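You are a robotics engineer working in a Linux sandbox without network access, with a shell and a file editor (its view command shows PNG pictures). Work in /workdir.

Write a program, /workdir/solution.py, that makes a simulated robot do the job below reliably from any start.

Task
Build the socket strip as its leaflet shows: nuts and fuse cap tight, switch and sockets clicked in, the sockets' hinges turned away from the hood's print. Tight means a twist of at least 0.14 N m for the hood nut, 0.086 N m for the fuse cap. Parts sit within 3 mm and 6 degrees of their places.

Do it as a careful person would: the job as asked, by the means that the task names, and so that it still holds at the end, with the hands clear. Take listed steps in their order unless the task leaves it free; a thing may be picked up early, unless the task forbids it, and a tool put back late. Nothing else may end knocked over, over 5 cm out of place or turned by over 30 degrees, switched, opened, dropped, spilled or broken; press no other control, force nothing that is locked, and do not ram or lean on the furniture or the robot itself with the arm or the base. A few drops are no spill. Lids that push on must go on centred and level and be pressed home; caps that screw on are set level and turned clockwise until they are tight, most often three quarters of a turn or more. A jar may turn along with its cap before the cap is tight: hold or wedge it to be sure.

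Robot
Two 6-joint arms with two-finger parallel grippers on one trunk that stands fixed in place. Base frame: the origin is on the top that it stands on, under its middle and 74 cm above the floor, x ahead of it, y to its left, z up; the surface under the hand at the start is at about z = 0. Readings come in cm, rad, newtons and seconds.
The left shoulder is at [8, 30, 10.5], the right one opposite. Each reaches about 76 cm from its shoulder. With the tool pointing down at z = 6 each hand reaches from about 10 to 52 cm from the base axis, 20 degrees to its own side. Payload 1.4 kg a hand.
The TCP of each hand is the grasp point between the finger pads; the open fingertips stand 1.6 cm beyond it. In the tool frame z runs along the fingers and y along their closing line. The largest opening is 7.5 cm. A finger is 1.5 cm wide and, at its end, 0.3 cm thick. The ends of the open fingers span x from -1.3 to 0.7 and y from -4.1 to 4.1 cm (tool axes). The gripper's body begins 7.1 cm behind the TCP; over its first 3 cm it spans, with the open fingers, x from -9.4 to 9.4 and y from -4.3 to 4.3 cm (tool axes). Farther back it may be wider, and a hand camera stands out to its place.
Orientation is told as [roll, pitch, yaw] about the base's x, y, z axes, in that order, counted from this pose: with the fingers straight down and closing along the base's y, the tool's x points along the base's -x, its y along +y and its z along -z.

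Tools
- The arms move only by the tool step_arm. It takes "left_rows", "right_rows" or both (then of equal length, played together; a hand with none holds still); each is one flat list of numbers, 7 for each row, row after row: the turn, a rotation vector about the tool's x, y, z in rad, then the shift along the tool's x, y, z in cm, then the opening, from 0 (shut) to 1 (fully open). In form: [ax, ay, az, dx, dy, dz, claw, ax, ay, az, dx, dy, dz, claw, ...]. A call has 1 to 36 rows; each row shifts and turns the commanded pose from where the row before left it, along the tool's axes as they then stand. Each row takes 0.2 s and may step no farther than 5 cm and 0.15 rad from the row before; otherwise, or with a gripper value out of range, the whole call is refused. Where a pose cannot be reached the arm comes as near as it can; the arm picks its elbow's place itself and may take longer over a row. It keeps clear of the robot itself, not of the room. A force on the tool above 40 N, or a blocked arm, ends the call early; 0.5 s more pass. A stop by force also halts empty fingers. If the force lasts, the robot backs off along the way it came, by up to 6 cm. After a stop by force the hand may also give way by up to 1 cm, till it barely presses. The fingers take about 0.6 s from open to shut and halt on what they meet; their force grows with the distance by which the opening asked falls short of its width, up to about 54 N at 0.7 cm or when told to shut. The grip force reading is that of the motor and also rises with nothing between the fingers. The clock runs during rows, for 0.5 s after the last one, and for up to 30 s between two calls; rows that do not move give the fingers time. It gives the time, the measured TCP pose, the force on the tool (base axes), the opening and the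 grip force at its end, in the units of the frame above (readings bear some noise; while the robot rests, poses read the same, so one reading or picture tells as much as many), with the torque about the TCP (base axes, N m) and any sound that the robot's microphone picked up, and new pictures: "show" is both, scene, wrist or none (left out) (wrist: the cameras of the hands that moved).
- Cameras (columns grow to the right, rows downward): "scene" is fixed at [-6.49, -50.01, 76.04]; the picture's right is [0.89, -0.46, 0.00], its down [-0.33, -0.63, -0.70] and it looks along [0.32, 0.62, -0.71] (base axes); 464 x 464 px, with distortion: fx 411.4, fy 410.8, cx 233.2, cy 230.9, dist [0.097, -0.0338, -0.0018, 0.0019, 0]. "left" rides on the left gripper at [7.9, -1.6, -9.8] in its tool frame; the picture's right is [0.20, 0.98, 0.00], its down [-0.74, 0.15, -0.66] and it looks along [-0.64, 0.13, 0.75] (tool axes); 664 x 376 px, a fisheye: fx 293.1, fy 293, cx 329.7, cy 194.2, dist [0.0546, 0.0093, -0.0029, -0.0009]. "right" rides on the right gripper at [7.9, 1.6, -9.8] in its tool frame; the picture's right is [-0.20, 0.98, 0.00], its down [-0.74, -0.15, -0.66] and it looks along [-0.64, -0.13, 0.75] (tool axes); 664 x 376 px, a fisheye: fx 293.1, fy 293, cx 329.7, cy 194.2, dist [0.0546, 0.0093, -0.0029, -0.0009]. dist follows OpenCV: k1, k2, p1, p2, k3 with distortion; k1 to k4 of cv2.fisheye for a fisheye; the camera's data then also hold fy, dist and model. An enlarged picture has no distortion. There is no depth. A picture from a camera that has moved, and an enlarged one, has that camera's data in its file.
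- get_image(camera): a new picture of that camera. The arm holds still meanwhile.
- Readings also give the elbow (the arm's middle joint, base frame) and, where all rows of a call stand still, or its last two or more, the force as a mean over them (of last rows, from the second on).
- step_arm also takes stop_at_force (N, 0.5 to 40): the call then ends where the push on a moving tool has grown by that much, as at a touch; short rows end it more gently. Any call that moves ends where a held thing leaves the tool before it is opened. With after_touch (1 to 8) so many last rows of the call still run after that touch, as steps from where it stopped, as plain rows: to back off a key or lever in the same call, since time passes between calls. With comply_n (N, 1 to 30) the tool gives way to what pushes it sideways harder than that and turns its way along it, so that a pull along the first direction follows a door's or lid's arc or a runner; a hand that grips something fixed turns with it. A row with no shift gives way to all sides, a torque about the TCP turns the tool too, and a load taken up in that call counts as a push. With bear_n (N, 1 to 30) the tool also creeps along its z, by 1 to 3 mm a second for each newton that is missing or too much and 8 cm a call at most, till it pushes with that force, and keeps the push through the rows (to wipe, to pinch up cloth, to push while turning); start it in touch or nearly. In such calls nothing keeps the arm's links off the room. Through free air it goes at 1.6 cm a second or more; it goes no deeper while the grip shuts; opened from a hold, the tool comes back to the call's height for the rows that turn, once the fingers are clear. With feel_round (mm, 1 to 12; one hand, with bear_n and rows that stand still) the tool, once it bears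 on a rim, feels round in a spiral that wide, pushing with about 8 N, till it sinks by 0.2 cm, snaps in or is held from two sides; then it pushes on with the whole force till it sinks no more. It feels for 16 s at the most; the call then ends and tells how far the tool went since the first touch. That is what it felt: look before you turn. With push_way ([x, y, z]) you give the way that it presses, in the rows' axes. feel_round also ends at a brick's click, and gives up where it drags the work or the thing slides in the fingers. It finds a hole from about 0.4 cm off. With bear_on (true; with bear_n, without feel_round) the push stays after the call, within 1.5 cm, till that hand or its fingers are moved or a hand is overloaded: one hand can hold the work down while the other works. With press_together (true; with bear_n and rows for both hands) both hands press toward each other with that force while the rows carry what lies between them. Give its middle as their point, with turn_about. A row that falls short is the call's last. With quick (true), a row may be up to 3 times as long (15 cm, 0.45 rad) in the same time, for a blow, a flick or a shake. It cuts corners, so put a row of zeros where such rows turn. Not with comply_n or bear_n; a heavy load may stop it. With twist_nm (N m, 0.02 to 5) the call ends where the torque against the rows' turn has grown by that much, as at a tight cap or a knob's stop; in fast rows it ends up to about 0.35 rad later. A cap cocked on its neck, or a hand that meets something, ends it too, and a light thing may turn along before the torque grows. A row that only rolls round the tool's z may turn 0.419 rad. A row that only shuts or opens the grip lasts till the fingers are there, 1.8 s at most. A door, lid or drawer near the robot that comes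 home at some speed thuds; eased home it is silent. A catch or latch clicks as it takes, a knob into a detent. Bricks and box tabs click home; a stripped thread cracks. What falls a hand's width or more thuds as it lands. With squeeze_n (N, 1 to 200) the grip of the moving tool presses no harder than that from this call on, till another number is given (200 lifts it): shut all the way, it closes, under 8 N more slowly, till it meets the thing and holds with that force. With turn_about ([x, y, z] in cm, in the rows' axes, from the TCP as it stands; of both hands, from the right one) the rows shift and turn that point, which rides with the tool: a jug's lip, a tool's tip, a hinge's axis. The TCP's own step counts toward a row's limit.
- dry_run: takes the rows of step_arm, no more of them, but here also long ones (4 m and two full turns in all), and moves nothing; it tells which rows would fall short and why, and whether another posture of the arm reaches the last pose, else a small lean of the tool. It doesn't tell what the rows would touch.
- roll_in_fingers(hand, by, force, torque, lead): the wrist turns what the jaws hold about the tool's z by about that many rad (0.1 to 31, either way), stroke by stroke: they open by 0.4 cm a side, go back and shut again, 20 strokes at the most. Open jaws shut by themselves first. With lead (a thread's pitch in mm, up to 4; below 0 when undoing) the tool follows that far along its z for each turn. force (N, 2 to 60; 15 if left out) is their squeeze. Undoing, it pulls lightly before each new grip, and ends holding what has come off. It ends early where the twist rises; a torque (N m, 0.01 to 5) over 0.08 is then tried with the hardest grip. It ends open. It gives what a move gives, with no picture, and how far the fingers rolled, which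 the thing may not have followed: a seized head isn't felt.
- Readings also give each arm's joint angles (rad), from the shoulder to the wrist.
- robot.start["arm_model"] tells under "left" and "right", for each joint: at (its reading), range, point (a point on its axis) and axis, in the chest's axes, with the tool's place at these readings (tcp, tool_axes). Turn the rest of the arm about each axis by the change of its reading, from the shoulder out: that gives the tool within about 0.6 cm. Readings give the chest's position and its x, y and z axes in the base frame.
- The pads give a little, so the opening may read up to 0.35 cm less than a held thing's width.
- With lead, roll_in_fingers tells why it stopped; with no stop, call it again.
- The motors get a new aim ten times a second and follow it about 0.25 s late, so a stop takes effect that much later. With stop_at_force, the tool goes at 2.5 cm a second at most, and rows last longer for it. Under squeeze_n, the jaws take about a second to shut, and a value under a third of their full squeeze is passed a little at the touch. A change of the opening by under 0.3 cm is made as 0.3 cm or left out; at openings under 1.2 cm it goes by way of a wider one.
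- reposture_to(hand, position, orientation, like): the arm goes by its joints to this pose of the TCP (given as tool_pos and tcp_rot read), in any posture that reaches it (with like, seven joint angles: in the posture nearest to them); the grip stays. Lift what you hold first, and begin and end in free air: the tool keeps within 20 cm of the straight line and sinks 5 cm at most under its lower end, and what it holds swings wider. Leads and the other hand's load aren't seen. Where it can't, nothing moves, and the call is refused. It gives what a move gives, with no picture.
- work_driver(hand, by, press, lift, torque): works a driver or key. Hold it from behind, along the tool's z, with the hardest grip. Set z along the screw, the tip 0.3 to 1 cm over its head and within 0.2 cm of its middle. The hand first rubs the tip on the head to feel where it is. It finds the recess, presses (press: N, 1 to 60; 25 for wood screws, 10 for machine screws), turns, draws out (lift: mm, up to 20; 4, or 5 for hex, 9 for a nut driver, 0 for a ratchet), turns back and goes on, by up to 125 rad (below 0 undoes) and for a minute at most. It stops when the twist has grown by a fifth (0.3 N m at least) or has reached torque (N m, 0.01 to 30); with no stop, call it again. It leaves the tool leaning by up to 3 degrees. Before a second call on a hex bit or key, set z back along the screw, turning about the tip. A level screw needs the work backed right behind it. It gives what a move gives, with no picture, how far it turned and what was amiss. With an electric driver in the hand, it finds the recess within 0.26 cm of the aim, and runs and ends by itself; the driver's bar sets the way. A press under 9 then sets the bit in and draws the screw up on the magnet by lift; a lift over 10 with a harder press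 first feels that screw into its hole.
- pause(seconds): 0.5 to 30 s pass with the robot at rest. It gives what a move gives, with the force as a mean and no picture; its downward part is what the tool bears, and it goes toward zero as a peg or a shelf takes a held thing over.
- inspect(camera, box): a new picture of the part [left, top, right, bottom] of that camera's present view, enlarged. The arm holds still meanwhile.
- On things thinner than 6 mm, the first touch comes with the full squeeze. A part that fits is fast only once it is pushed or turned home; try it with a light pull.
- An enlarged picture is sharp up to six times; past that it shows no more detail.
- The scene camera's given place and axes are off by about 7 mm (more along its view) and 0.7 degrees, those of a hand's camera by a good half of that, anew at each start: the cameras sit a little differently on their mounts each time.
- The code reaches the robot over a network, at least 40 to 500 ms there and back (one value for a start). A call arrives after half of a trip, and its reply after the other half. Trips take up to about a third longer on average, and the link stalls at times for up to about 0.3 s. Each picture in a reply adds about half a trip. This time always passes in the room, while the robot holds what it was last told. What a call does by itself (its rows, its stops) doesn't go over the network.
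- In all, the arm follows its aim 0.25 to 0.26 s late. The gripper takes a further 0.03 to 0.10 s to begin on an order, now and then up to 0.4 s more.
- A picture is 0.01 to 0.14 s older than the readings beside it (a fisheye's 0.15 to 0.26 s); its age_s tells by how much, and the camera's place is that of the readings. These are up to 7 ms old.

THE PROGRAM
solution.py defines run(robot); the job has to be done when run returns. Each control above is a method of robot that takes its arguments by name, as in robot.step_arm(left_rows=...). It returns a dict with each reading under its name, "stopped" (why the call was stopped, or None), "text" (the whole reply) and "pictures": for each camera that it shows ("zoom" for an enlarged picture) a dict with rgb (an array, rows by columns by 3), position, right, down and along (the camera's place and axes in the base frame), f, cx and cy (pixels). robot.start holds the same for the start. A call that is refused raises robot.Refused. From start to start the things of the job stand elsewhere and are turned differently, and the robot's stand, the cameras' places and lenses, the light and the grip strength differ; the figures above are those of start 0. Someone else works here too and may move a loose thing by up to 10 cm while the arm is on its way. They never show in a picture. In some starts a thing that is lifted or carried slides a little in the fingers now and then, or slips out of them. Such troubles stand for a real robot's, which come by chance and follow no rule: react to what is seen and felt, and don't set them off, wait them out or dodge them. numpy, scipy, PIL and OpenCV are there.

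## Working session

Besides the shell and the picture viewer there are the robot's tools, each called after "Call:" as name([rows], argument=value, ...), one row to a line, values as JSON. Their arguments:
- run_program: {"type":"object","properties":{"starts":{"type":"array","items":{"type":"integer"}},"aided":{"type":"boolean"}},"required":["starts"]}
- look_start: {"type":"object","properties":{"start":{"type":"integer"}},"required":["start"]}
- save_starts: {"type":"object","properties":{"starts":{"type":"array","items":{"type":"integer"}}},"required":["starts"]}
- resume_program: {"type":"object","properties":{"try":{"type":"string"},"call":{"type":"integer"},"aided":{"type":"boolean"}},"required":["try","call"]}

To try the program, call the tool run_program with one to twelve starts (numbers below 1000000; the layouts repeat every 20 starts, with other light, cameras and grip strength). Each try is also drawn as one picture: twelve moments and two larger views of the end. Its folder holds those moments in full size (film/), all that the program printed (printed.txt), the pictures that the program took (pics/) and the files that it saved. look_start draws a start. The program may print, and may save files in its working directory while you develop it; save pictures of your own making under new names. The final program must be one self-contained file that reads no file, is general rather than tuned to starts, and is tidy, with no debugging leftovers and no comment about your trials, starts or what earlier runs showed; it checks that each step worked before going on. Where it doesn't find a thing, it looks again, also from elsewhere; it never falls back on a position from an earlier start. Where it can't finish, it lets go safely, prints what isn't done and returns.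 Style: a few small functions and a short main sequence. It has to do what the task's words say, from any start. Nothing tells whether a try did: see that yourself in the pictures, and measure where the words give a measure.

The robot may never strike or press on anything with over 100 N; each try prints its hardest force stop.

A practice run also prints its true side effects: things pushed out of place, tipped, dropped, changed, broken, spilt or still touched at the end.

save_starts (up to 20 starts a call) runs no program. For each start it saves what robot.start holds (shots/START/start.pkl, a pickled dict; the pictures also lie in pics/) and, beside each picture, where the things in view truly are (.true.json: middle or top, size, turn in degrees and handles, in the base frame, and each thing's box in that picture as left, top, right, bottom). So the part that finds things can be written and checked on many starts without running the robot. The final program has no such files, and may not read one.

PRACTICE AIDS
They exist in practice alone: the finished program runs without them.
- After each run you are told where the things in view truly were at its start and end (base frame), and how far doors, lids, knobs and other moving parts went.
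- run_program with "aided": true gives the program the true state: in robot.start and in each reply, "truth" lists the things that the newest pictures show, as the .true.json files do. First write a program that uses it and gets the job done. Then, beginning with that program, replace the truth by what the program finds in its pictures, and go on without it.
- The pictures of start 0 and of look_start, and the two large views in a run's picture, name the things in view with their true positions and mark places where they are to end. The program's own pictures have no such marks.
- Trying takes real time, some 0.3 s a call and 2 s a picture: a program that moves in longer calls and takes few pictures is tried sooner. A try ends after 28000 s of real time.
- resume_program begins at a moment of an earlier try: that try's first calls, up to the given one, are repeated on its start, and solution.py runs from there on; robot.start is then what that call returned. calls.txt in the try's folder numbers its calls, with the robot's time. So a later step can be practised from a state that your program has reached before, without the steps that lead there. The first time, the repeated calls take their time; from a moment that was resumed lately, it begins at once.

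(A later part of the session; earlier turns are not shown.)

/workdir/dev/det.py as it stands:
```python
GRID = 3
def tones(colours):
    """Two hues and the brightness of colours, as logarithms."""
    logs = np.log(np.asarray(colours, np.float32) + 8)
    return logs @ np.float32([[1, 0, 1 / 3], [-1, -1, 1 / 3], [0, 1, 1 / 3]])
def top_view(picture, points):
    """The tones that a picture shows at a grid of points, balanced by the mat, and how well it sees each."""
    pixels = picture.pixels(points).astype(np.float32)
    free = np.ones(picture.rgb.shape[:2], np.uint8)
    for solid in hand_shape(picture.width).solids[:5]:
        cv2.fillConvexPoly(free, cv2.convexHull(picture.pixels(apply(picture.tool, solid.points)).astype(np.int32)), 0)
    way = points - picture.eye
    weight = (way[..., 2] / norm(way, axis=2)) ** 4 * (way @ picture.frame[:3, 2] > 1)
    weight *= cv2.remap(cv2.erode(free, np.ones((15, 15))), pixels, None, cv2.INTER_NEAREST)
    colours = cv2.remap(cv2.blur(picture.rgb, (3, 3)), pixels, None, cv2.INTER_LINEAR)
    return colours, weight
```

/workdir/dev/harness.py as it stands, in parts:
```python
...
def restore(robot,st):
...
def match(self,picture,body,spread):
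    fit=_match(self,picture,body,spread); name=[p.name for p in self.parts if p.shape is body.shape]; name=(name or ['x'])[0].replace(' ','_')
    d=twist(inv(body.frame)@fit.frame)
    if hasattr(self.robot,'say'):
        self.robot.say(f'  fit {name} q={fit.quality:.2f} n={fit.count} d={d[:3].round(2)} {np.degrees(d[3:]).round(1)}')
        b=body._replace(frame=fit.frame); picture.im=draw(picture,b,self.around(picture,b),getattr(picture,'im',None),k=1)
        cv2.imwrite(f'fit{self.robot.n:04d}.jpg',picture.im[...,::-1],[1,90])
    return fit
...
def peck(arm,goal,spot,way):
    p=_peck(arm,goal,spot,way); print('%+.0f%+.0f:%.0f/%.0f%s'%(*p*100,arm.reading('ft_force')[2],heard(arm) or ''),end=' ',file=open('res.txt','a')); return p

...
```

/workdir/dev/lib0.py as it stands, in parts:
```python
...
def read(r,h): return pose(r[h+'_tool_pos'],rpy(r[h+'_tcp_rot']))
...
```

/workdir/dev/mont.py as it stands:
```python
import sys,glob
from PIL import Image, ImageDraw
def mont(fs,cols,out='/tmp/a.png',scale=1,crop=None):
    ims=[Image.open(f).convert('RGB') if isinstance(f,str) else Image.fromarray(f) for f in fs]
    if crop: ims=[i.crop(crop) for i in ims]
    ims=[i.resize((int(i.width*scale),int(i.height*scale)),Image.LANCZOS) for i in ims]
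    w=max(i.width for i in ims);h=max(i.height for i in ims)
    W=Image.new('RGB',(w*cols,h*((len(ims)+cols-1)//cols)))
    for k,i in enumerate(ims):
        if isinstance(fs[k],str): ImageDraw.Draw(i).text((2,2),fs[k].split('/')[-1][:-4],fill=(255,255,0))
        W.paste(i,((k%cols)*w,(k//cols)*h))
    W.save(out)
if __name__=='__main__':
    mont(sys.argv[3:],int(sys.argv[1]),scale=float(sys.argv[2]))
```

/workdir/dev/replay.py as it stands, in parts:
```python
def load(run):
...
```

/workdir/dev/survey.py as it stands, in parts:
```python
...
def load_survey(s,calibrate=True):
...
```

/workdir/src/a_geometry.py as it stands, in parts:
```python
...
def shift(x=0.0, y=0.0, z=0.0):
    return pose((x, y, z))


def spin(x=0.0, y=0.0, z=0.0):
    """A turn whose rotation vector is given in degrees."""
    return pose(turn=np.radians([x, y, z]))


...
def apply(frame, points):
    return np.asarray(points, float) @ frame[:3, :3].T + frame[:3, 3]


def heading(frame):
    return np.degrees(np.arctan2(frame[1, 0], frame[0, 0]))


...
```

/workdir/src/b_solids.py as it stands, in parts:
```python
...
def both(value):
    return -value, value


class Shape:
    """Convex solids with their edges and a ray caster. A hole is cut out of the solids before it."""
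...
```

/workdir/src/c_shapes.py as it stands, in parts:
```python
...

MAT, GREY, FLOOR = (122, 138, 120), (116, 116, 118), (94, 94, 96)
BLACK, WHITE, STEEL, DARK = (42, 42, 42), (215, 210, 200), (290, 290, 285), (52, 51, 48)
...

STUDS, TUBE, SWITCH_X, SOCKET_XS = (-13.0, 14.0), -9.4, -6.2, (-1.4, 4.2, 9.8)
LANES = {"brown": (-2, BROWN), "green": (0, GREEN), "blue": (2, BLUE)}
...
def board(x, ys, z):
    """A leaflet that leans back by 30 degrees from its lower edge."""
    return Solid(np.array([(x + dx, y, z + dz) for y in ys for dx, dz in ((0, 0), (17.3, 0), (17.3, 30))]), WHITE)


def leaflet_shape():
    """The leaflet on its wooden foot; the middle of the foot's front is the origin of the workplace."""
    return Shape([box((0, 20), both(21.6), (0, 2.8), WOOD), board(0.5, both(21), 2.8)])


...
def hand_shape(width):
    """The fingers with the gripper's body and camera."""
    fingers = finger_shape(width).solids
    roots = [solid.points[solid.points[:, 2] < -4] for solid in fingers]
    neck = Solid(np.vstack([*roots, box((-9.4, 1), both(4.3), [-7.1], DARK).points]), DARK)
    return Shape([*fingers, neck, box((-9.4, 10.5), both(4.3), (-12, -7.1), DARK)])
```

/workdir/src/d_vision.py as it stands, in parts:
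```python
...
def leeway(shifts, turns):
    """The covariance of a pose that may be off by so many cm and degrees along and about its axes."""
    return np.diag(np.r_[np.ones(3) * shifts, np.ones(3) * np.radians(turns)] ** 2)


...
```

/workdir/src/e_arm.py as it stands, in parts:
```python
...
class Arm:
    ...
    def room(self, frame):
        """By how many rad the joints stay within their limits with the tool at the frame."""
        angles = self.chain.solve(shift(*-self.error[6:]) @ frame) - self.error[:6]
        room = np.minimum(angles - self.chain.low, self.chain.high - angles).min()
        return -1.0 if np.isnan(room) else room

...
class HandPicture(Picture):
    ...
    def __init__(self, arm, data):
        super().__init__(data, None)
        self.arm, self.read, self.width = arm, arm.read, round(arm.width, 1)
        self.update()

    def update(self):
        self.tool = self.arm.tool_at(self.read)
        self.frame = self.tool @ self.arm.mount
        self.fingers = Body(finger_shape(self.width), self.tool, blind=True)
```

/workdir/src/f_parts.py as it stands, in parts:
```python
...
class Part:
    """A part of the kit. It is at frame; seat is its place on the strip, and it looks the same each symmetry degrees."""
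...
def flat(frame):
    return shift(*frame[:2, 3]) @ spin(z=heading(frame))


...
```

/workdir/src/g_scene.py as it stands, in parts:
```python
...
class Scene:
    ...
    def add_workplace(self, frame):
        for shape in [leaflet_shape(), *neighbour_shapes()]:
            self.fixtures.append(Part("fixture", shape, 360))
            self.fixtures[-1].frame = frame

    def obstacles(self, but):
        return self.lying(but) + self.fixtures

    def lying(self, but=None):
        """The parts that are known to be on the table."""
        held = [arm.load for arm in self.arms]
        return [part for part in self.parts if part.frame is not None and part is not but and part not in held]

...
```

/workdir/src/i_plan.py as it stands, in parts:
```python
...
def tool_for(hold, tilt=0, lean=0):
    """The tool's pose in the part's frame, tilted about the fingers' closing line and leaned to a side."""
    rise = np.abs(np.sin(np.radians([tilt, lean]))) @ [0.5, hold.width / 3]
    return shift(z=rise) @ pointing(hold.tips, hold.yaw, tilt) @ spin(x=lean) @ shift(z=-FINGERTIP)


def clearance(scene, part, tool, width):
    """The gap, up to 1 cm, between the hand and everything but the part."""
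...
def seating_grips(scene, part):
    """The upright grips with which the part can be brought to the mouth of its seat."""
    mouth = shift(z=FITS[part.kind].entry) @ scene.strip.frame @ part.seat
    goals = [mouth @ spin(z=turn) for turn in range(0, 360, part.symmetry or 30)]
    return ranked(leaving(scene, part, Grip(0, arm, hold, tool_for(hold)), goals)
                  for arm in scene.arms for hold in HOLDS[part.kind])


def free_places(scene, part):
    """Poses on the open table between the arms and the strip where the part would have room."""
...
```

View /tmp/a.png

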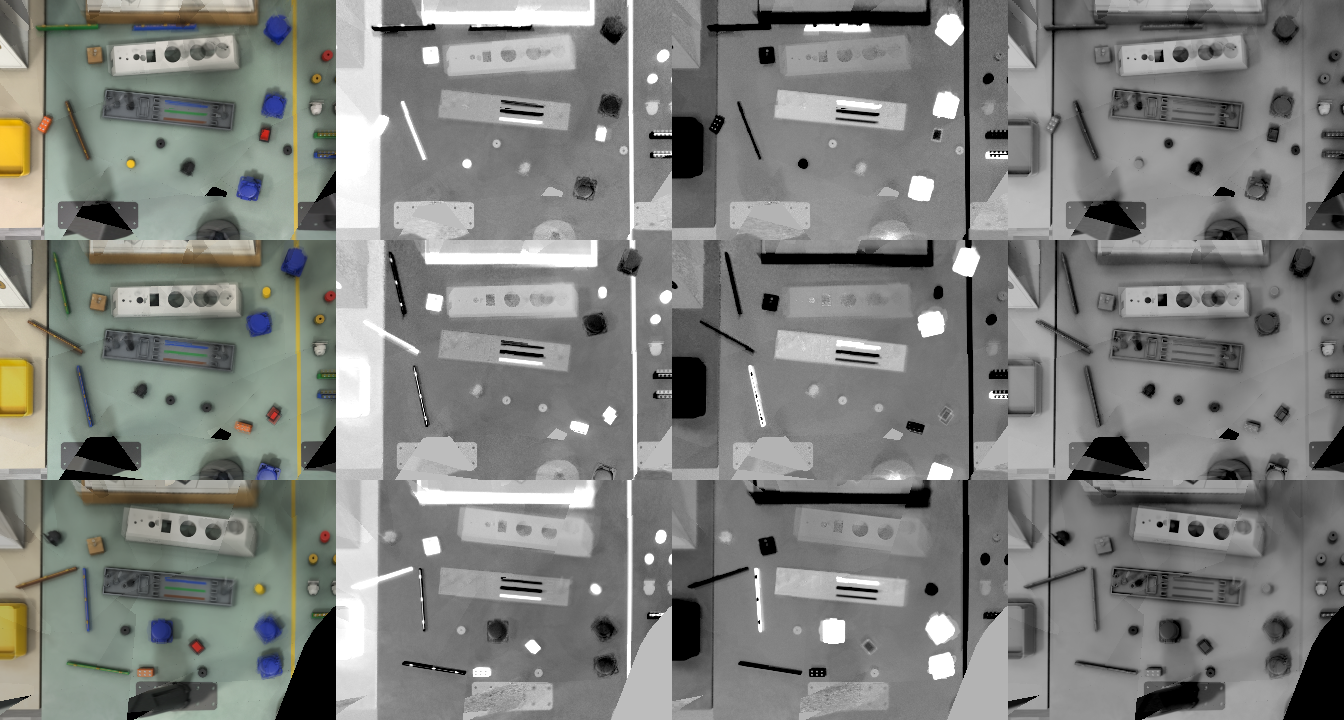

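```bash
cd /workdir
cat > /tmp/col.py <<'E'
exec(open('/workdir/dev/survey.py').read()); exec(open('/workdir/dev/det.py').read())
import collections
H={'base':.4,'hood':3.8,'socket':3.3,'switch':2.4,'block':1.4,'cap':1.5,'bar':.9,'holder':1.3,'gland':1.5,'nut':1.1}
C=collections.defaultdict(list)
for s in (0,2,5,7,9,12,17,19):
    D,scene,pics=load_survey(s); y0=scene.strip.frame[1,3]; pics=[p for p in pics if p.f<400]
    P=np.stack(np.meshgrid(np.arange(50,5,-1),np.arange(y0+32,y0-32,-1),[1.0],indexing='ij'),-1)[:,:,0]; G={}
    for p in pics:
        c,w=top_view(p,P)
        if (w>.05).sum()>30: G[p]=np.array([122,134,124])/np.median(c[w>.05],axis=0)
    for part in scene.lying():
        if part.kind not in H: continue
        k=.6 if part.kind!='switch' else .45
        P=apply(part.frame,np.stack(np.meshgrid(np.linspace(part.low[0],part.high[0],9)*k,np.linspace(part.low[1],part.high[1],9)*k,[H[part.kind]],indexing='ij'),-1)[:,:,0])
        tot=0; W=1e-9
        for p,g in G.items():
            c,w=top_view(p,P); tot=tot+tones(c*g)*w[...,None]**2; W=W+w**2
        C[part.name].append(np.median((tot/W[...,None]).reshape(-1,3),axis=0))
print('mat',tones([122,134,124]))
for k,v in C.items():
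    t=np.median(v,axis=0); print(k,len(v),t,np.std(v,axis=0),(np.exp(t@inv(np.float32([[1, 0, 1 / 3], [-1, -1, 1 / 3], [0, 1, 1 / 3]])))-8).round())
E
python3 /tmp/col.py
```

```text
mat [-0.088 -0.073  4.902]
base 8 [-0.045  0.018  4.585] [0.007 0.006 0.078] [87. 91. 93.]
holder 8 [ 0.213 -0.355  4.707] [0.015 0.012 0.059] [136. 108.  73.]
brown bar 8 [ 0.277 -0.447  4.344] [0.015 0.035 0.104] [100.  74.  44.]
green bar 8 [-0.296 -0.592  4.442] [0.154 0.035 0.183] [ 77. 106.  55.]
blue bar 8 [-0.056  0.33   4.569] [0.147 0.146 0.142] [ 75.  80. 114.]
gland 8 [-0.016 -0.001  4.013] [0.011 0.007 0.12 ] [47. 48. 48.]
block 8 [ 0.607 -0.449  4.87 ] [0.101 0.065 0.065] [219. 116.  71.]
hood 8 [ 0.004 -0.045  5.099] [0.01  0.005 0.081] [159. 158. 151.]
nut 15 [-0.006 -0.003  4.13 ] [0.019 0.011 0.171] [54. 54. 54.]
cap 8 [ 0.201 -1.27   4.856] [0.019 0.069 0.062] [216. 176.  44.]
switch 8 [ 1.238 -0.165  4.4  ] [0.1   0.046 0.127] [188.  49.  40.]
socket 24 [-0.213  0.804  4.45 ] [0.036 0.088 0.13 ] [ 49.  62. 149.]
```

```bash
cd /workdir && python3 - <<'E'
def sub(f,a,b):
    s=open(f).read(); assert a in s,(f,a); open(f,'w').write(s.replace(a,b))
s=open('src/c_shapes.py').read()
a=s.index('MAT, GREY'); b=s.index('STUDS, TUBE')
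s=s[:a]+'''MAT, GREY, FLOOR = (122, 134, 124), (110, 114, 117), (90, 94, 97)
BLACK, WHITE, STEEL, DARK = (46, 46, 46), (208, 206, 197), (290, 290, 285), (52, 51, 48)
BROWN, GREEN, BLUE, NAVY = (112, 68, 42), (45, 132, 58), (45, 72, 162), (46, 58, 147)
BRASS, ORANGE, RED, YELLOW = (190, 145, 50), (225, 110, 52), (198, 46, 38), (218, 175, 38)
WOOD, GLASS, NICKEL, SHADE = (155, 118, 76), (235, 222, 205), (190, 186, 180), (10, 10, 10)

'''+s[b:]
open('src/c_shapes.py','w').write(s)
E
git mv 2>/dev/null; cat > src/g_top.py <<'E'
# ---------------------------------------------------------------- spotting parts by colour, as seen from above

GRID = 3  # points per cm
# The colour by which each part is spotted, and the height at which it shows.
SIGNS = {"base": (FLOOR, 0.4), "leaflet": (WOOD, 1.4), "hood": (WHITE, 3.6), "socket": (NAVY, 3.1), "switch": (RED, 2.4),
         "block": (ORANGE, 1.3), "cap": (YELLOW, 1.3), "holder": (WOOD, 1.2), "gland": (BLACK, 1.5), "nut": (BLACK, 1),
         **{f"{name} bar": (colour, 0.6) for name, (_, colour) in LANES.items()}}


def tones(colours):
    """Two hues, which shadows leave alone, and the brightness of colours."""
    return np.log(np.asarray(colours, np.float32) + 8) @ np.float32([[1, 0, 1 / 3], [-1, -1, 1 / 3], [0, 1, 1 / 3]])


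def level_grid(low, high, z):
    return np.stack(np.meshgrid(*np.transpose([np.arange(a, b, 1 / GRID) for a, b in zip(low, high)]), z), -1)[:, :, 0]


def visibility(picture, points):
    """How well a picture shows each point of a grid: best from right above, not at all behind the hand."""
    way = points - picture.eye
    free = cv2.remap(picture.free, picture.pixels(points).astype(np.float32), None, cv2.INTER_NEAREST)
    return free * (way @ picture.frame[:3, 2] > 1) * (way[..., 2] / norm(way, axis=2)) ** 4


def likeness(pictures, points, colour):
    """How much each point of a grid has the colour, from 0 to 1."""
    key, total, weights = tones(colour), 0, 1e-4
    tolerance = np.r_[[0.03 + 0.38 * norm((key - tones(MAT))[:2])] * 2, 0.8]
    for picture in pictures:
        seen = cv2.remap(picture.tones, picture.pixels(points).astype(np.float32), None, cv2.INTER_LINEAR)
        weight = visibility(picture, points) ** 2
        total, weights = total + weight * np.exp(-np.square((seen - key) / tolerance).sum(2)), weights + weight
    return np.float32(total / weights)


def stencil(part, yaw):
    """A filter that counts for a part's footprint at the yaw, and against the ring round it."""
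    half = int((part.radius + 2) * GRID)
    inside = np.zeros((2 * half + 1,) * 2, np.uint8)
    corners = apply(spin(z=yaw), part.shape.points)[:, :2] * GRID + half
    cv2.fillConvexPoly(inside, cv2.convexHull(np.int32(corners * 16)), 1, shift=4)
    away = cv2.distanceTransform(1 - inside, cv2.DIST_L2, 3) / GRID
    ring = (away > 0.7) & (away < 1.8)
    return np.float32(inside / inside.sum() - ring / ring.sum())


def likely_places(pictures, part, middle, reach, others):
    """Scores and frames of the few places within reach of the middle that look most like the part."""
    colour, height = SIGNS[part.name]
    points = level_grid(middle - reach - part.radius, middle + reach + part.radius, height)
    field = likeness(pictures, points, colour)
    for other in others:
        local = apply(inv(other.frame), points)[..., :2]
        field[((local > other.low[:2]) & (local < other.high[:2])).all(2)] = 0
    yaws = np.arange(0, 180, 3) if part.radius > 4 else [0, 45, 90, 135]
    scores = np.array([cv2.filter2D(field, -1, stencil(part, yaw), borderType=cv2.BORDER_CONSTANT) for yaw in yaws])
    best = scores.max(0) * (np.abs(points[..., :2] - middle) < reach).all(2)
    places = []
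    while len(places) < 4 and best.max() > 0.06:
        at = np.unravel_index(best.argmax(), best.shape)
        places.append((best[at], shift(*points[at][:2]) @ spin(z=yaws[scores[:, at[0], at[1]].argmax()])))
        best[norm(points - points[at], axis=2) < 1.5 + part.radius / 3] = 0
    return places
E
python3 - <<'E'
def sub(f,a,b):
    s=open(f).read(); assert a in s,(f,a); open(f,'w').write(s.replace(a,b))
sub('/workdir/src/g_top.py','''    return np.stack(np.meshgrid(*np.transpose([np.arange(a, b, 1 / GRID) for a, b in zip(low, high)]), z), -1)[:, :, 0]''','''    return np.stack(np.meshgrid(*[np.arange(a, b, 1 / GRID) for a, b in zip(low, high)], z), -1)[:, :, 0]''')
sub('/workdir/src/e_arm.py','''        self.arm, self.read, self.width = arm, arm.read, round(arm.width, 1)
        self.update()
''','''        self.arm, self.read, self.width = arm, arm.read, round(arm.width, 1)
        self.update()
        hidden = np.zeros(self.rgb.shape[:2], np.uint8)
        loads = [apply(arm.grip, arm.load.shape.points)] if arm.load else []
        for points in [solid.points for solid in hand_shape(self.width).solids[:5]] + loads:
            cv2.fillConvexPoly(hidden, cv2.convexHull(self.pixels(apply(self.tool, points)).astype(np.int32)), 1)
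        self.free = 1 - cv2.dilate(hidden, np.ones((15, 15)))

    @functools.cached_property
    def tones(self):
        """The picture's tones, balanced by the mat, which fills most of what lies below the camera."""
        pixels = np.mgrid[:self.size[0]:8, :self.size[1]:8].reshape(2, -1).T
        rays = self.rays(pixels)
        below = (self.free[pixels[:, 1], pixels[:, 0]] > 0) & (rays[:, 2] < -0.6 * norm(rays, axis=1))
        colours = self.rgb[pixels[below, 1], pixels[below, 0]]
        off = (tones(colours) - tones(MAT))[:, :2]
        for width in (0.15, 0.08, 0.04):
            near = norm(off, axis=1) < max(width, np.percentile(norm(off, axis=1), 10))
            off -= np.median(off[near], axis=0)
        return tones(cv2.blur(self.rgb, (3, 3)) * (MAT / np.median(colours[near], axis=0)))
''')
E
cat > /tmp/d.py <<'E'
exec(open('/workdir/dev/survey.py').read())
def one(s):
    D,scene,pics=load_survey(s); y0=scene.strip.frame[1,3]; pics=[p for p in pics if p.f<400]; out=f'{s}: '; t0=time.process_time(); done=[]
    order=['base','hood','socket','switch','block','cap','bar','holder','gland','nut']
    for part in sorted([p for p in scene.parts if p.kind in order],key=lambda p:order.index(p.kind)):
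        P=likely_places(pics,part,np.array([29,y0]),np.array([27,36]),done)
        same=[p for p in scene.parts if p.name==part.name and p.frame is not None]
        out+=f' {part.name[:5]}['+' '.join('%.0f%s'%(sc*100,'*' if same and min(norm((f-p.frame)[:2,3]) for p in same)<1.5 else '') for sc,f in P)+']'
        if part.frame is not None: done.append(part)
    return out+' %.1fs'%(time.process_time()-t0)
from multiprocessing import Pool
for l in Pool(2).map(one,(0,2,5,7,9,12,17,19)): print(l)
E
python3 /tmp/d.py
```

```text
0:  base[58* 40 38 31] hood[58* 42 37 31] socke[73* 73* 71* 27] socke[73* 73* 24 23] socke[73* 24 23 22] switc[46* 31 9 8] block[48* 16 15 13] cap[62* 27 13 13] brown[37 33 33 32] green[33* 28 21 14] blue [21* 19 16 14] holde[68* 58 50 49] gland[60 55 55* 54] nut[71* 68 66* 53] nut[71* 68 53 52] 3.4s
2:  base[56* 39 38 32] hood[54* 37 37 29] socke[72* 59* 55* 26] socke[72* 55* 26 23] socke[72* 26 23 22] switc[48* 12 6] block[48* 18 16 13] cap[64* 44 38 38] brown[35 35 33 32] green[17* 12 11 9] blue [21* 15 14 13] holde[77* 60 48 47] gland[51 50* 46 44] nut[65* 64* 64 58] nut[65* 64 58 56] 3.5s
5:  base[56* 40 38 33] hood[49* 34 32 32] socke[72* 72* 65* 25] socke[72* 72* 25 24] socke[72* 23 22 20] switc[42* 9 8 6] block[49* 19 15 14] cap[68* 59 51 51] brown[44 43 35 33*] green[43* 37 28 23] blue [61* 47 46 28] holde[79* 55 44 44] gland[62 61 53 49*] nut[71* 70* 60 59] nut[71* 60 59 59] 3.4s
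7:  base[60* 41 40 33] hood[57* 42 37 36] socke[72* 64* 28* 24] socke[64* 28* 23 20] socke[28* 14 14 9] switc[43* 8 6] block[34* 12 12 12] cap[72* 53 45 40] brown[42 38 35 33] green[12* 10 9 8] blue [23* 17 16 15] holde[76* 52 44 41] gland[57 56 52 49*] nut[66* 64* 53 49] nut[66* 53 49 43] 3.4s
9:  base[55* 37 35 29] hood[52* 43 33 33] socke[68* 64* 60* 22] socke[68* 60* 22 22] socke[60* 22 22 16] switc[44* 11 7] block[19* 11 11 10] cap[63* 35 33 31] brown[39* 34 34 33] green[11* 8 8] blue [22* 16 15 11] holde[72* 52 49 44] gland[67 62* 46 39] nut[65* 62* 43 33] nut[65* 43 33 32] 3.3s
12:  base[53* 36 36 30] hood[45* 35 29 28] socke[70* 55* 49* 28] socke[70* 55* 28 25] socke[70* 28 25 21] switc[37* 36 9 7] block[49* 15 13 11] cap[65* 27 17 17] brown[40 40 37 37] green[35* 24 23 17] blue [17* 14 11 11] holde[71* 59 42 41] gland[45* 41* 36 35] nut[50* 40 36* 35] nut[40 36* 35 34] 3.4s
17:  base[53* 38 36 28] hood[47* 34 33 27] socke[71* 69* 66* 26] socke[71* 66* 26 25] socke[71* 26 24 22] switc[39* 9 7] block[47* 17 15 12] cap[61* 48 44 39] brown[40 39 38 37] green[21 20* 15 14] blue [28 20* 17 16] holde[69* 63 43 42] gland[54* 45 44 44] nut[67 65* 47 44] nut[67 47 44 40] 3.5s
19:  base[61* 42 42 34] hood[48 46 46* 37] socke[72* 71* 64* 28] socke[72* 64* 28 24] socke[72* 28 24 22] switc[40* 11 9 8] block[47* 15 14 12] cap[58* 34 33 29] brown[42 40 39 36] green[7*] blue [32* 19 18 14] holde[56* 47 40 39] gland[63 62 54 53] nut[69 68* 57* 55] nut[69 57* 55 53] 3.5s
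```

```bash
cd /workdir && cat > /tmp/d2.py <<'E'
exec(open('/workdir/dev/survey.py').read())
rows=[]
for s in (19,7):
    D,scene,pics=load_survey(s); y0=scene.strip.frame[1,3]; pics=[p for p in pics if p.f<400]
    P=level_grid((0,y0-40),(60,y0+40),.6); ims=[np.repeat(likeness(pics,P,c)[...,None]*255,3,2) for c in (BROWN,GREEN,BLUE)]
    tot=0;W=1e-6
    for p in pics:
        w=visibility(p,P)[...,None]**2; tot=tot+w*cv2.remap(p.tones,p.pixels(P).astype(np.float32),None,1); W=W+w
    rgb=np.clip(np.exp(tot/W@inv(np.float32([[1, 0, 1 / 3], [-1, -1, 1 / 3], [0, 1, 1 / 3]])))-8,0,255)
    rows.append(np.hstack([i.transpose(1,0,2)[::-1,::-1] for i in [rgb]+ims]))
cv2.imwrite('/tmp/a.png',cv2.resize(np.vstack(rows)[...,::-1].astype(np.uint8),None,fx=1.6,fy=1.6))
E
python3 /tmp/d2.py
```

```text
(no output)
```

View /tmp/a.png

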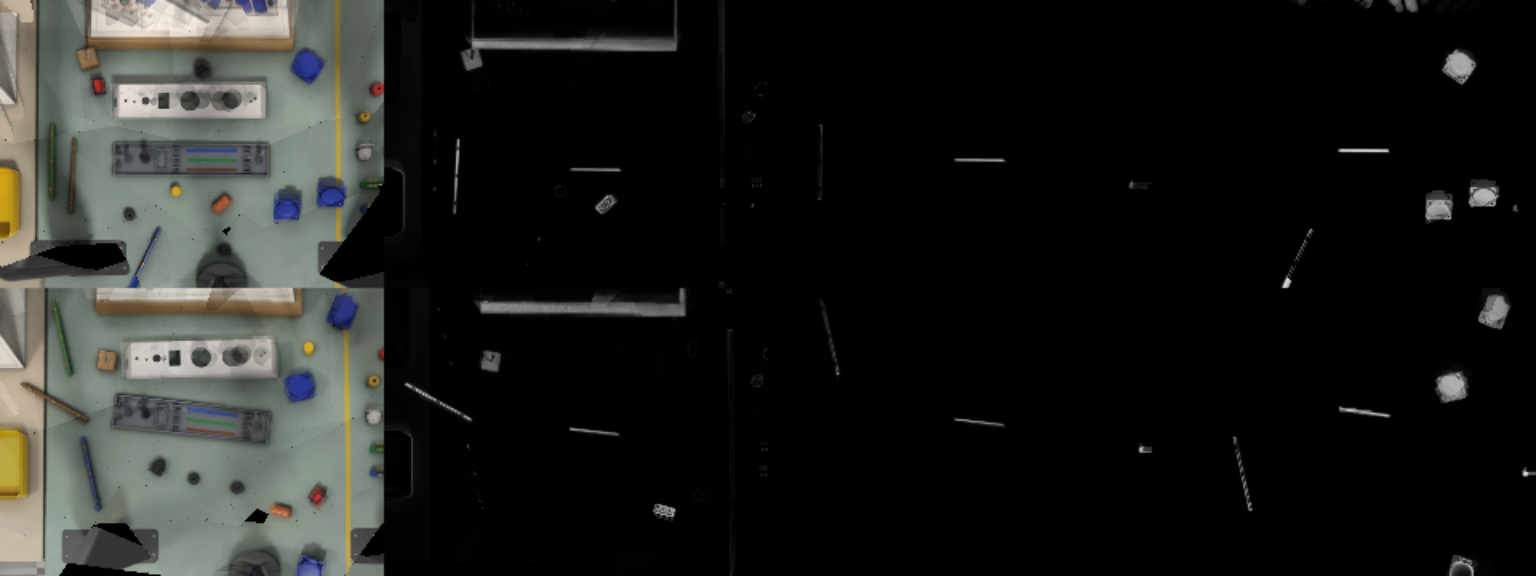

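```bash
cd /workdir && python3 - <<'E'
def sub(f,a,b):
    s=open(f).read(); assert a in s,(f,a); open(f,'w').write(s.replace(a,b))
sub('src/c_shapes.py','(45, 132, 58), (45, 72, 162)','(54, 126, 54), (50, 74, 155)')
sub('src/c_shapes.py','''    return Shape([box((0, 20), both(21.6), (0, 2.8), WOOD), board(0.5, both(21), 2.8)])''',
'''    return Shape([box((0, 2), both(21.6), (0, 2.8), WOOD), board(0.5, both(21), 2.8), box((2, 20), both(21.6), (0, 2.8), BROWN)])''')
sub('src/g_top.py','0.03 + 0.38 *','0.025 + 0.46 *')
sub('src/g_top.py','''def stencil(part, yaw):
    """A filter that counts for a part's footprint at the yaw, and against the ring round it."""
    half = int((part.radius + 2) * GRID)
    inside = np.zeros((2 * half + 1,) * 2, np.uint8)
    corners = apply(spin(z=yaw), part.shape.points)[:, :2] * GRID + half
''','''def stencil(patch, yaw):
    """A filter that counts for the footprint of a patch of points at the yaw, and against the ring round it."""
    half = int((norm(patch[:, :2], axis=1).max() + 2) * GRID)
    inside = np.zeros((2 * half + 1,) * 2, np.uint8)
    corners = apply(spin(z=yaw), patch)[:, :2] * GRID + half
''')
s=open('src/g_top.py').read()
s=s[:s.index('def likely_places')]+'''def likely_places(pictures, part, middle, reach, others):
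    """The few places within reach of the middle that look most like the part: a score and frames to try for each."""
    colour, height = SIGNS[part.name]
    patch = np.vstack([solid.points for solid in part.shape.solids if solid.colour == colour])
    centre = (patch.min(0) + patch.max(0)) / 2 * [1, 1, 0]
    points = level_grid(middle - reach - part.radius, middle + reach + part.radius, height)
    field = likeness(pictures, points, colour)
    for other in others:
        local = apply(inv(other.frame), points)[..., :2]
        field[((local > other.low[:2] - 0.2) & (local < other.high[:2] + 0.2)).all(2)] = 0
    yaws, step = (np.arange(0, 180, 3), 180) if part.radius > 4 else ([0, 45, 90, 135], 30)
    scores = np.array([cv2.filter2D(field, -1, stencil(patch - centre, yaw), borderType=cv2.BORDER_CONSTANT) for yaw in yaws])
    best = scores.max(0) * (np.abs(points[..., :2] - middle) < reach).all(2)
    places, least = [], max(0.55 * best.max(), 0.08)
    while len(places) < 5 and best.max() > least:
        at = np.unravel_index(best.argmax(), best.shape)
        place = shift(*points[at][:2]) @ spin(z=yaws[scores[:, at[0], at[1]].argmax()])
        places.append((best[at], [place @ spin(z=turn) @ shift(*-centre) for turn in range(0, part.symmetry or 1, step)]))
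        best[norm(points - points[at], axis=2) < 1.5 + part.radius / 3] = 0
    return places


def clearest(pictures, part, frame):
    """The picture that shows a part at the frame best."""
    def clarity(picture):
        return visibility(picture, apply(frame, part.shape.points)[None]).mean() * picture.f ** 0.5
    return max(pictures, key=clarity)
'''
open('src/g_top.py','w').write(s)
E
cat > /tmp/d.py <<'E'
exec(open('/workdir/dev/survey.py').read())
def spot(scene,pictures,part,middle,reach,log):
    found=[]
    for score,frames in likely_places(pictures,part,middle,reach,scene.obstacles(part)):
        pic=clearest(pictures,part,frames[0])
        fits=[scene.match(pic,Body(part.shape,f),leeway([.5,.5,.12],[1,1,10])) for f in frames]
        fit=max(fits,key=lambda f:f.quality); found.append((score,fit))
    return found
def one(s):
    D,scene,pics=load_survey(s); y0=scene.strip.frame[1,3]; pics=[p for p in pics if p.f<400]; out=f'{s}: '; t0=time.process_time()
    order=['base','hood','socket','switch','block','cap','holder','bar','gland','nut']
    true=[(p.name,p.frame) for p in scene.parts if p.frame is not None]; true.append(('leaflet',scene.fixtures[3].frame))
    for p in scene.parts: p.frame=None
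    fx=scene.fixtures[3:]; del scene.fixtures[3:]
    for part in [Part('leaflet',leaflet_shape(),180)]+sorted([p for p in scene.parts if p.kind in order],key=lambda p:order.index(p.kind)):
        F=spot(scene,pics,part,np.array([29 if part.kind!='leaflet' else 45,y0]),np.array([27,36]),0)
        def tag(fit):
            d=[inv(f)@fit.frame for n,f in true if n==part.name]; d=[x for x in d if norm(x[:2,3])<1.5]
            if not d: return ''
            a=heading(d[0]); sy=part.symmetry; a=0 if not sy else (a+sy/2)%sy-sy/2
            return '*'+('(%.1f,%.0f)'%(norm(d[0][:2,3]),a) if norm(d[0][:2,3])>.5 or abs(a)>5 else '')
        out+=f' {part.name[:5]}['+' '.join('%.0f/%.0f%s'%(sc*100,f.quality*100,tag(f)) for sc,f in F)+']'
        if F:
            f=flat(max(F,key=lambda f:f[0]+f[1].quality)[1].frame)
            if part.kind=='leaflet': scene.add_workplace(f)
            else: part.frame=f
    return out+' %.1fs'%(time.process_time()-t0)
from multiprocessing import Pool
for l in Pool(2).map(one,(0,2,5,7,9,12,17,19)): print(l)
E
python3 /tmp/d.py
```

```text
0:  leafl[77/68* 56/53 54/23] base[58/84* 40/31 38/36] hood[58/88* 41/49 37/71] socke[75/90* 74/88* 72/91*] socke[74/88* 72/91*] socke[74/88*] switc[78/94*] block[51/93*] cap[65/93*] holde[69/87*] brown[32/71* 26/56 23/60] green[47/61* 37/39 32/48] blue [33/78* 25/32 21/39] gland[55/48* 40/38 39/14 37/34] nut[72/74* 66/65* 58/0] nut[66/65* 58/0] 14.9s
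2:  leafl[65/54* 52/59 42/29] base[56/83* 40/32 38/34 32/19] hood[55/81* 37/60 36/51] socke[73/91* 61/85* 58/68*] socke[61/85* 58/68*] socke[58/68*] switc[82/87*] block[51/94*] cap[66/82*] holde[78/77*] brown[33/48* 24/33 23/29] green[26/44* 20/29 18/29] blue [27/60* 21/45 19/43] gland[51/61* 38/41 37/30] nut[67/73* 65/74*] nut[65/74*] 12.8s
5:  leafl[69/56* 49/58 46/31] base[56/79* 40/29 38/36 33/18] hood[49/90* 34/52 33/11 32/72] socke[74/80* 73/87* 67/83*] socke[74/80* 67/83*] socke[67/83*] switc[69/94*] block[51/92*] cap[70/93*] holde[80/89*] brown[38/61* 27/39 27/35 23/48] green[49/58* 41/40 34/44] blue [61/48*(0.5,-1) 46/33 45/29] gland[50/62* 36/36 36/34 34/35 32/48] nut[72/84* 70/65*] nut[70/65*] 10.8s
7:  leafl[67/61* 49/65 47/45] base[59/84* 41/31 40/36 33/13] hood[57/89* 42/50 36/11 36/77] socke[73/87* 66/72*] socke[66/72*] socke[33/72*] switc[74/96*] block[39/96*] cap[74/94* 48/31 42/22] holde[77/90*] brown[38/73* 28/47 26/49] green[24/55* 17/29 17/33] blue [31/65* 23/55 22/63 19/1] gland[53/72* 36/30 34/32] nut[67/75* 64/68*] nut[64/68*] 11.6s
9:  leafl[56/72* 41/69 39/47] base[55/81* 37/41 36/33] hood[52/81* 43/53 33/71 33/32] socke[70/83* 66/80* 62/75*] socke[66/80* 62/75*] socke[62/75*] switc[83/85*(0.2,180)] block[26/74* 17/32] cap[67/88*] holde[73/85*] brown[46/79* 34/57 31/53] green[22/59* 16/50 16/39] blue [32/71* 24/57 22/55] gland[67/68* 38/34] nut[66/68* 63/52* 43/0] nut[63/52* 43/0] 14.8s
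12:  leafl[62/51*(0.5,1) 47/48 44/42] base[52/82* 36/38 36/31 30/16] hood[46/96* 35/55 29/91 26/21] socke[71/79* 59/83* 52/76*] socke[59/83* 52/76*] socke[52/76*] switc[62/79*] block[52/92*] cap[67/89*] holde[72/84*] brown[36/83* 30/21 27/55 24/58 24/21] green[42/73* 30/48 27/44] blue [28/76* 22/41 19/50] gland[46/64* 31/32] nut[51/48* 38/50*] nut[38/50*] 14.6s
17:  leafl[66/54* 49/65 46/40] base[52/79* 37/43 35/31] hood[47/76* 34/64 33/50 26/35] socke[72/81* 70/85* 67/79*] socke[72/81* 67/79*] socke[67/79*] switc[70/65*] block[51/90*] cap[64/85*] holde[70/59*] brown[42/71* 37/28 31/32 30/44 30/42] green[35/68* 24/58 24/44] blue [28/72* 21/37 21/25 20/8 18/2] gland[56/63* 35/34 35/35] nut[68/59 66/59*] nut[66/59*] 12.3s
19:  leafl[70/67* 52/61 48/46] base[60/80* 41/28 41/39 33/14] hood[46/94* 33/57 30/40] socke[73/80* 72/80* 67/88*] socke[73/80* 72/80*] socke[72/80*] switc[68/76*] block[51/89*] cap[62/85*] holde[66/80*] brown[35/62* 27/49 23/34] green[14/41* 10/27 10/21] blue [40/78*] gland[54/38 38/31* 35/32 35/28 33/48] nut[68/57* 57/45* 42/24] nut[57/45* 42/24 35/37 33/0] 13.7s
```

```bash
cd /workdir && grep -h "near the robot\|out of reach" runs/02[5-9]*/trace.txt runs/03*/trace.txt | cut -c1-330 | head -12; cat > /tmp/h.py <<'E'
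exec(open('/workdir/dev/prod.py').read()); exec(open('/workdir/dev/harness.py').read())
class R: start=None
scene=restore(R,pickle.load(open('runs/030_start10/state16.pkl','rb'))); part=scene.kit[5]
print(part.frame[:3,3],heading(part.frame),scene.strip.frame[:3,3],[a.error for a in scene.arms])
S=seating_grips(scene,part); print([(g.arm.hand,g.hold.yaw,round(g.cost,1)) for g in S])
for a in scene.arms:
    for h in HOLDS['hood']:
        print(a.hand,h.yaw,[(t,round(a.room(part.frame@tool_for(h,t)),2),round(clearance(scene,part,part.frame@tool_for(h,t),7.4),2)) for t in (0,10,20,-15)],[(l,round(a.room(part.frame@tool_for(h,0,l)),2),round(clearance(scene,part,part.frame@tool_for(h,0,l),7.4),2)) for l in LEANS])
P=free_places(scene,part); print(len(P),[(p[:2,3].round().tolist(),round(heading(p))) for p in P[:10]])
print([(p.name,p.frame[:2,3].round().tolist()) for p in scene.lying()])
E
python3 /tmp/h.py
```

```text
[37] step_arm {'left_rows': 14} t 76.5 [15.69, 34.75, 7.0] F [-1.4, -1.4, -1.5] w 5.14 left joints allow a turn about the tool's z of: [0.524, -0.524] | stops so far: 1 | stopped in row 13 (left hand): the arm was blocked (arm near the robot's body); the commanded pose is now the measured one
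[46.5  6.4  0. ] -98.0 [32.    11.489  0.   ] [array([ 0.002, -0.004, -0.004, -0.011,  0.023, -0.029, -0.353, -0.43 , -0.207]), array([ 0.012, -0.004, -0.001, -0.001,  0.046, -0.019, -0.234,  0.53 , -0.149])]
[('left', 0, np.float64(0.4))]
left 0 [(0, np.float64(0.13), np.float64(1.0)), (10, np.float64(0.27), np.float64(1.0)), (20, np.float64(0.38), np.float64(1.0)), (-15, -1.0, np.float64(1.0))] [(0, np.float64(0.13), np.float64(1.0)), (8, -1.0, np.float64(1.0)), (-8, np.float64(0.4), np.float64(1.0)), (16, -1.0, np.float64(1.0)), (-16, np.float64(0.63), np.float64(1.0))]
left 180 [(0, np.float64(0.17), np.float64(1.0)), (10, np.float64(0.1), np.float64(1.0)), (20, np.float64(-0.05), np.float64(1.0)), (-15, np.float64(0.27), np.float64(1.0))] [(0, np.float64(0.17), np.float64(1.0)), (8, np.float64(0.16), np.float64(1.0)), (-8, np.float64(-0.02), np.float64(1.0)), (16, np.float64(0.15), np.float64(1.0)), (-16, -1.0, np.float64(1.0))]
right 0 [(0, -1.0, np.float64(1.0)), (10, -1.0, np.float64(1.0)), (20, -1.0, np.float64(1.0)), (-15, np.float64(-0.29), np.float64(1.0))] [(0, -1.0, np.float64(1.0)), (8, -1.0, np.float64(1.0)), (-8, np.float64(-0.37), np.float64(1.0)), (16, -1.0, np.float64(1.0)), (-16, np.float64(-0.39), np.float64(1.0))]
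right 180 [(0, -1.0, np.float64(1.0)), (10, -1.0, np.float64(1.0)), (20, -1.0, np.float64(1.0)), (-15, -1.0, np.float64(1.0))] [(0, -1.0, np.float64(1.0)), (8, -1.0, np.float64(1.0)), (-8, -1.0, np.float64(1.0)), (16, -1.0, np.float64(1.0)), (-16, -1.0, np.float64(1.0))]
1 [([21.0, -5.0], 150)]
[('base', [32.0, 11.0]), ('holder', [52.0, 28.0]), ('brown bar', [22.0, 35.0]), ('green bar', [26.0, 40.0]), ('blue bar', [32.0, 30.0]), ('gland', [46.0, 29.0]), ('block', [16.0, 8.0]), ('hood', [46.0, 6.0]), ('nut', [24.0, -21.0]), ('nut', [20.0, 13.0]), ('fuse', [52.0, 28.0]), ('cap', [25.0, 11.0]), ('switch', [21.0, 24.0]), ('socket', [16.0, -12.0]), ('socket', [35.0, -18.0]), ('socket', [23.0, 4.0])]
```

```bash
cd /workdir && sed -n '/^\[60\]/,/^\[69\]/p' runs/030_start3/trace.txt | cut -c1-200; python3 dev/mont.py 3 0.7 $(ls runs/030_start3/fit006[3-9].jpg)
```

```text
(no output)
```

View /tmp/a.png

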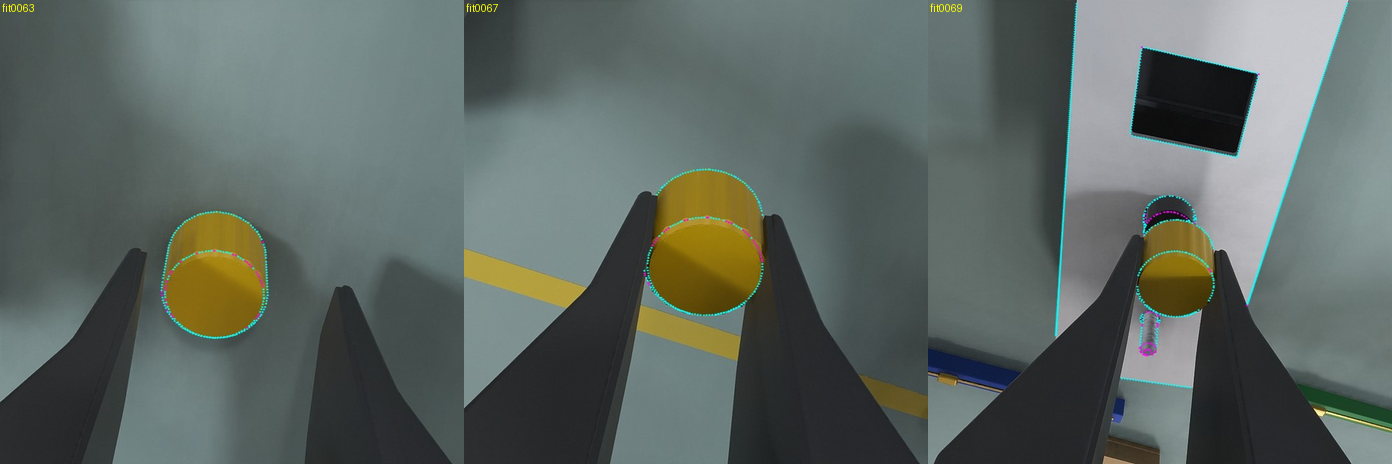

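```bash
cd /workdir && grep -E '^\[(6[0-9])\]' runs/030_start3/trace.txt | sed 's/left joints allow.*//' | cut -c1-170
```

```text
[62] step_arm {'left_rows': 30} t 117.2 [10.75, 0.2, 4.25] F [-0.6, 0.9, 1.9] w 3.31 
[63]   fit cap q=0.82 n=191 d=[ 0.5  -0.07  0.86] [ 2.  -3.6  0.1]
[64] step_arm {'left_rows': 1} t 118.3 [10.62, -0.49, 2.55] F [0.8, 1.2, 1.2] w 3.31 
[65] step_arm {'left_rows': 1, 'squeeze_n': 45} t 119.6 [10.63, -0.47, 2.38] F [0.9, -2.5, 2.7] w 1.85 left_mean force: [0.42, 0.12, 1.09] | right_mean force: [0.65, 0.09
[66] step_arm {'left_rows': 5} t 121.3 [10.78, -0.52, 9.79] F [0.8, 1.1, -2.8] w 1.85 
[67]   fit cap q=0.81 n=164 d=[-0.28 -0.11  0.66] [ 1.9 -3.  -0.7]
[67] CHECKPOINT held
[68] step_arm {'left_rows': 28} t 127.9 [32.27, 28.76, 7.45] F [-3.3, -1.2, 0.0] w 1.84 
[69]   fit base q=0.92 n=254 d=[-0.09 -0.05 -0.13] [0.  0.  0.2]
[69]   fit cap q=0.81 n=101 d=[-0.01 -0.02  0.04] [ 0.2 -0.4  0. ]
```

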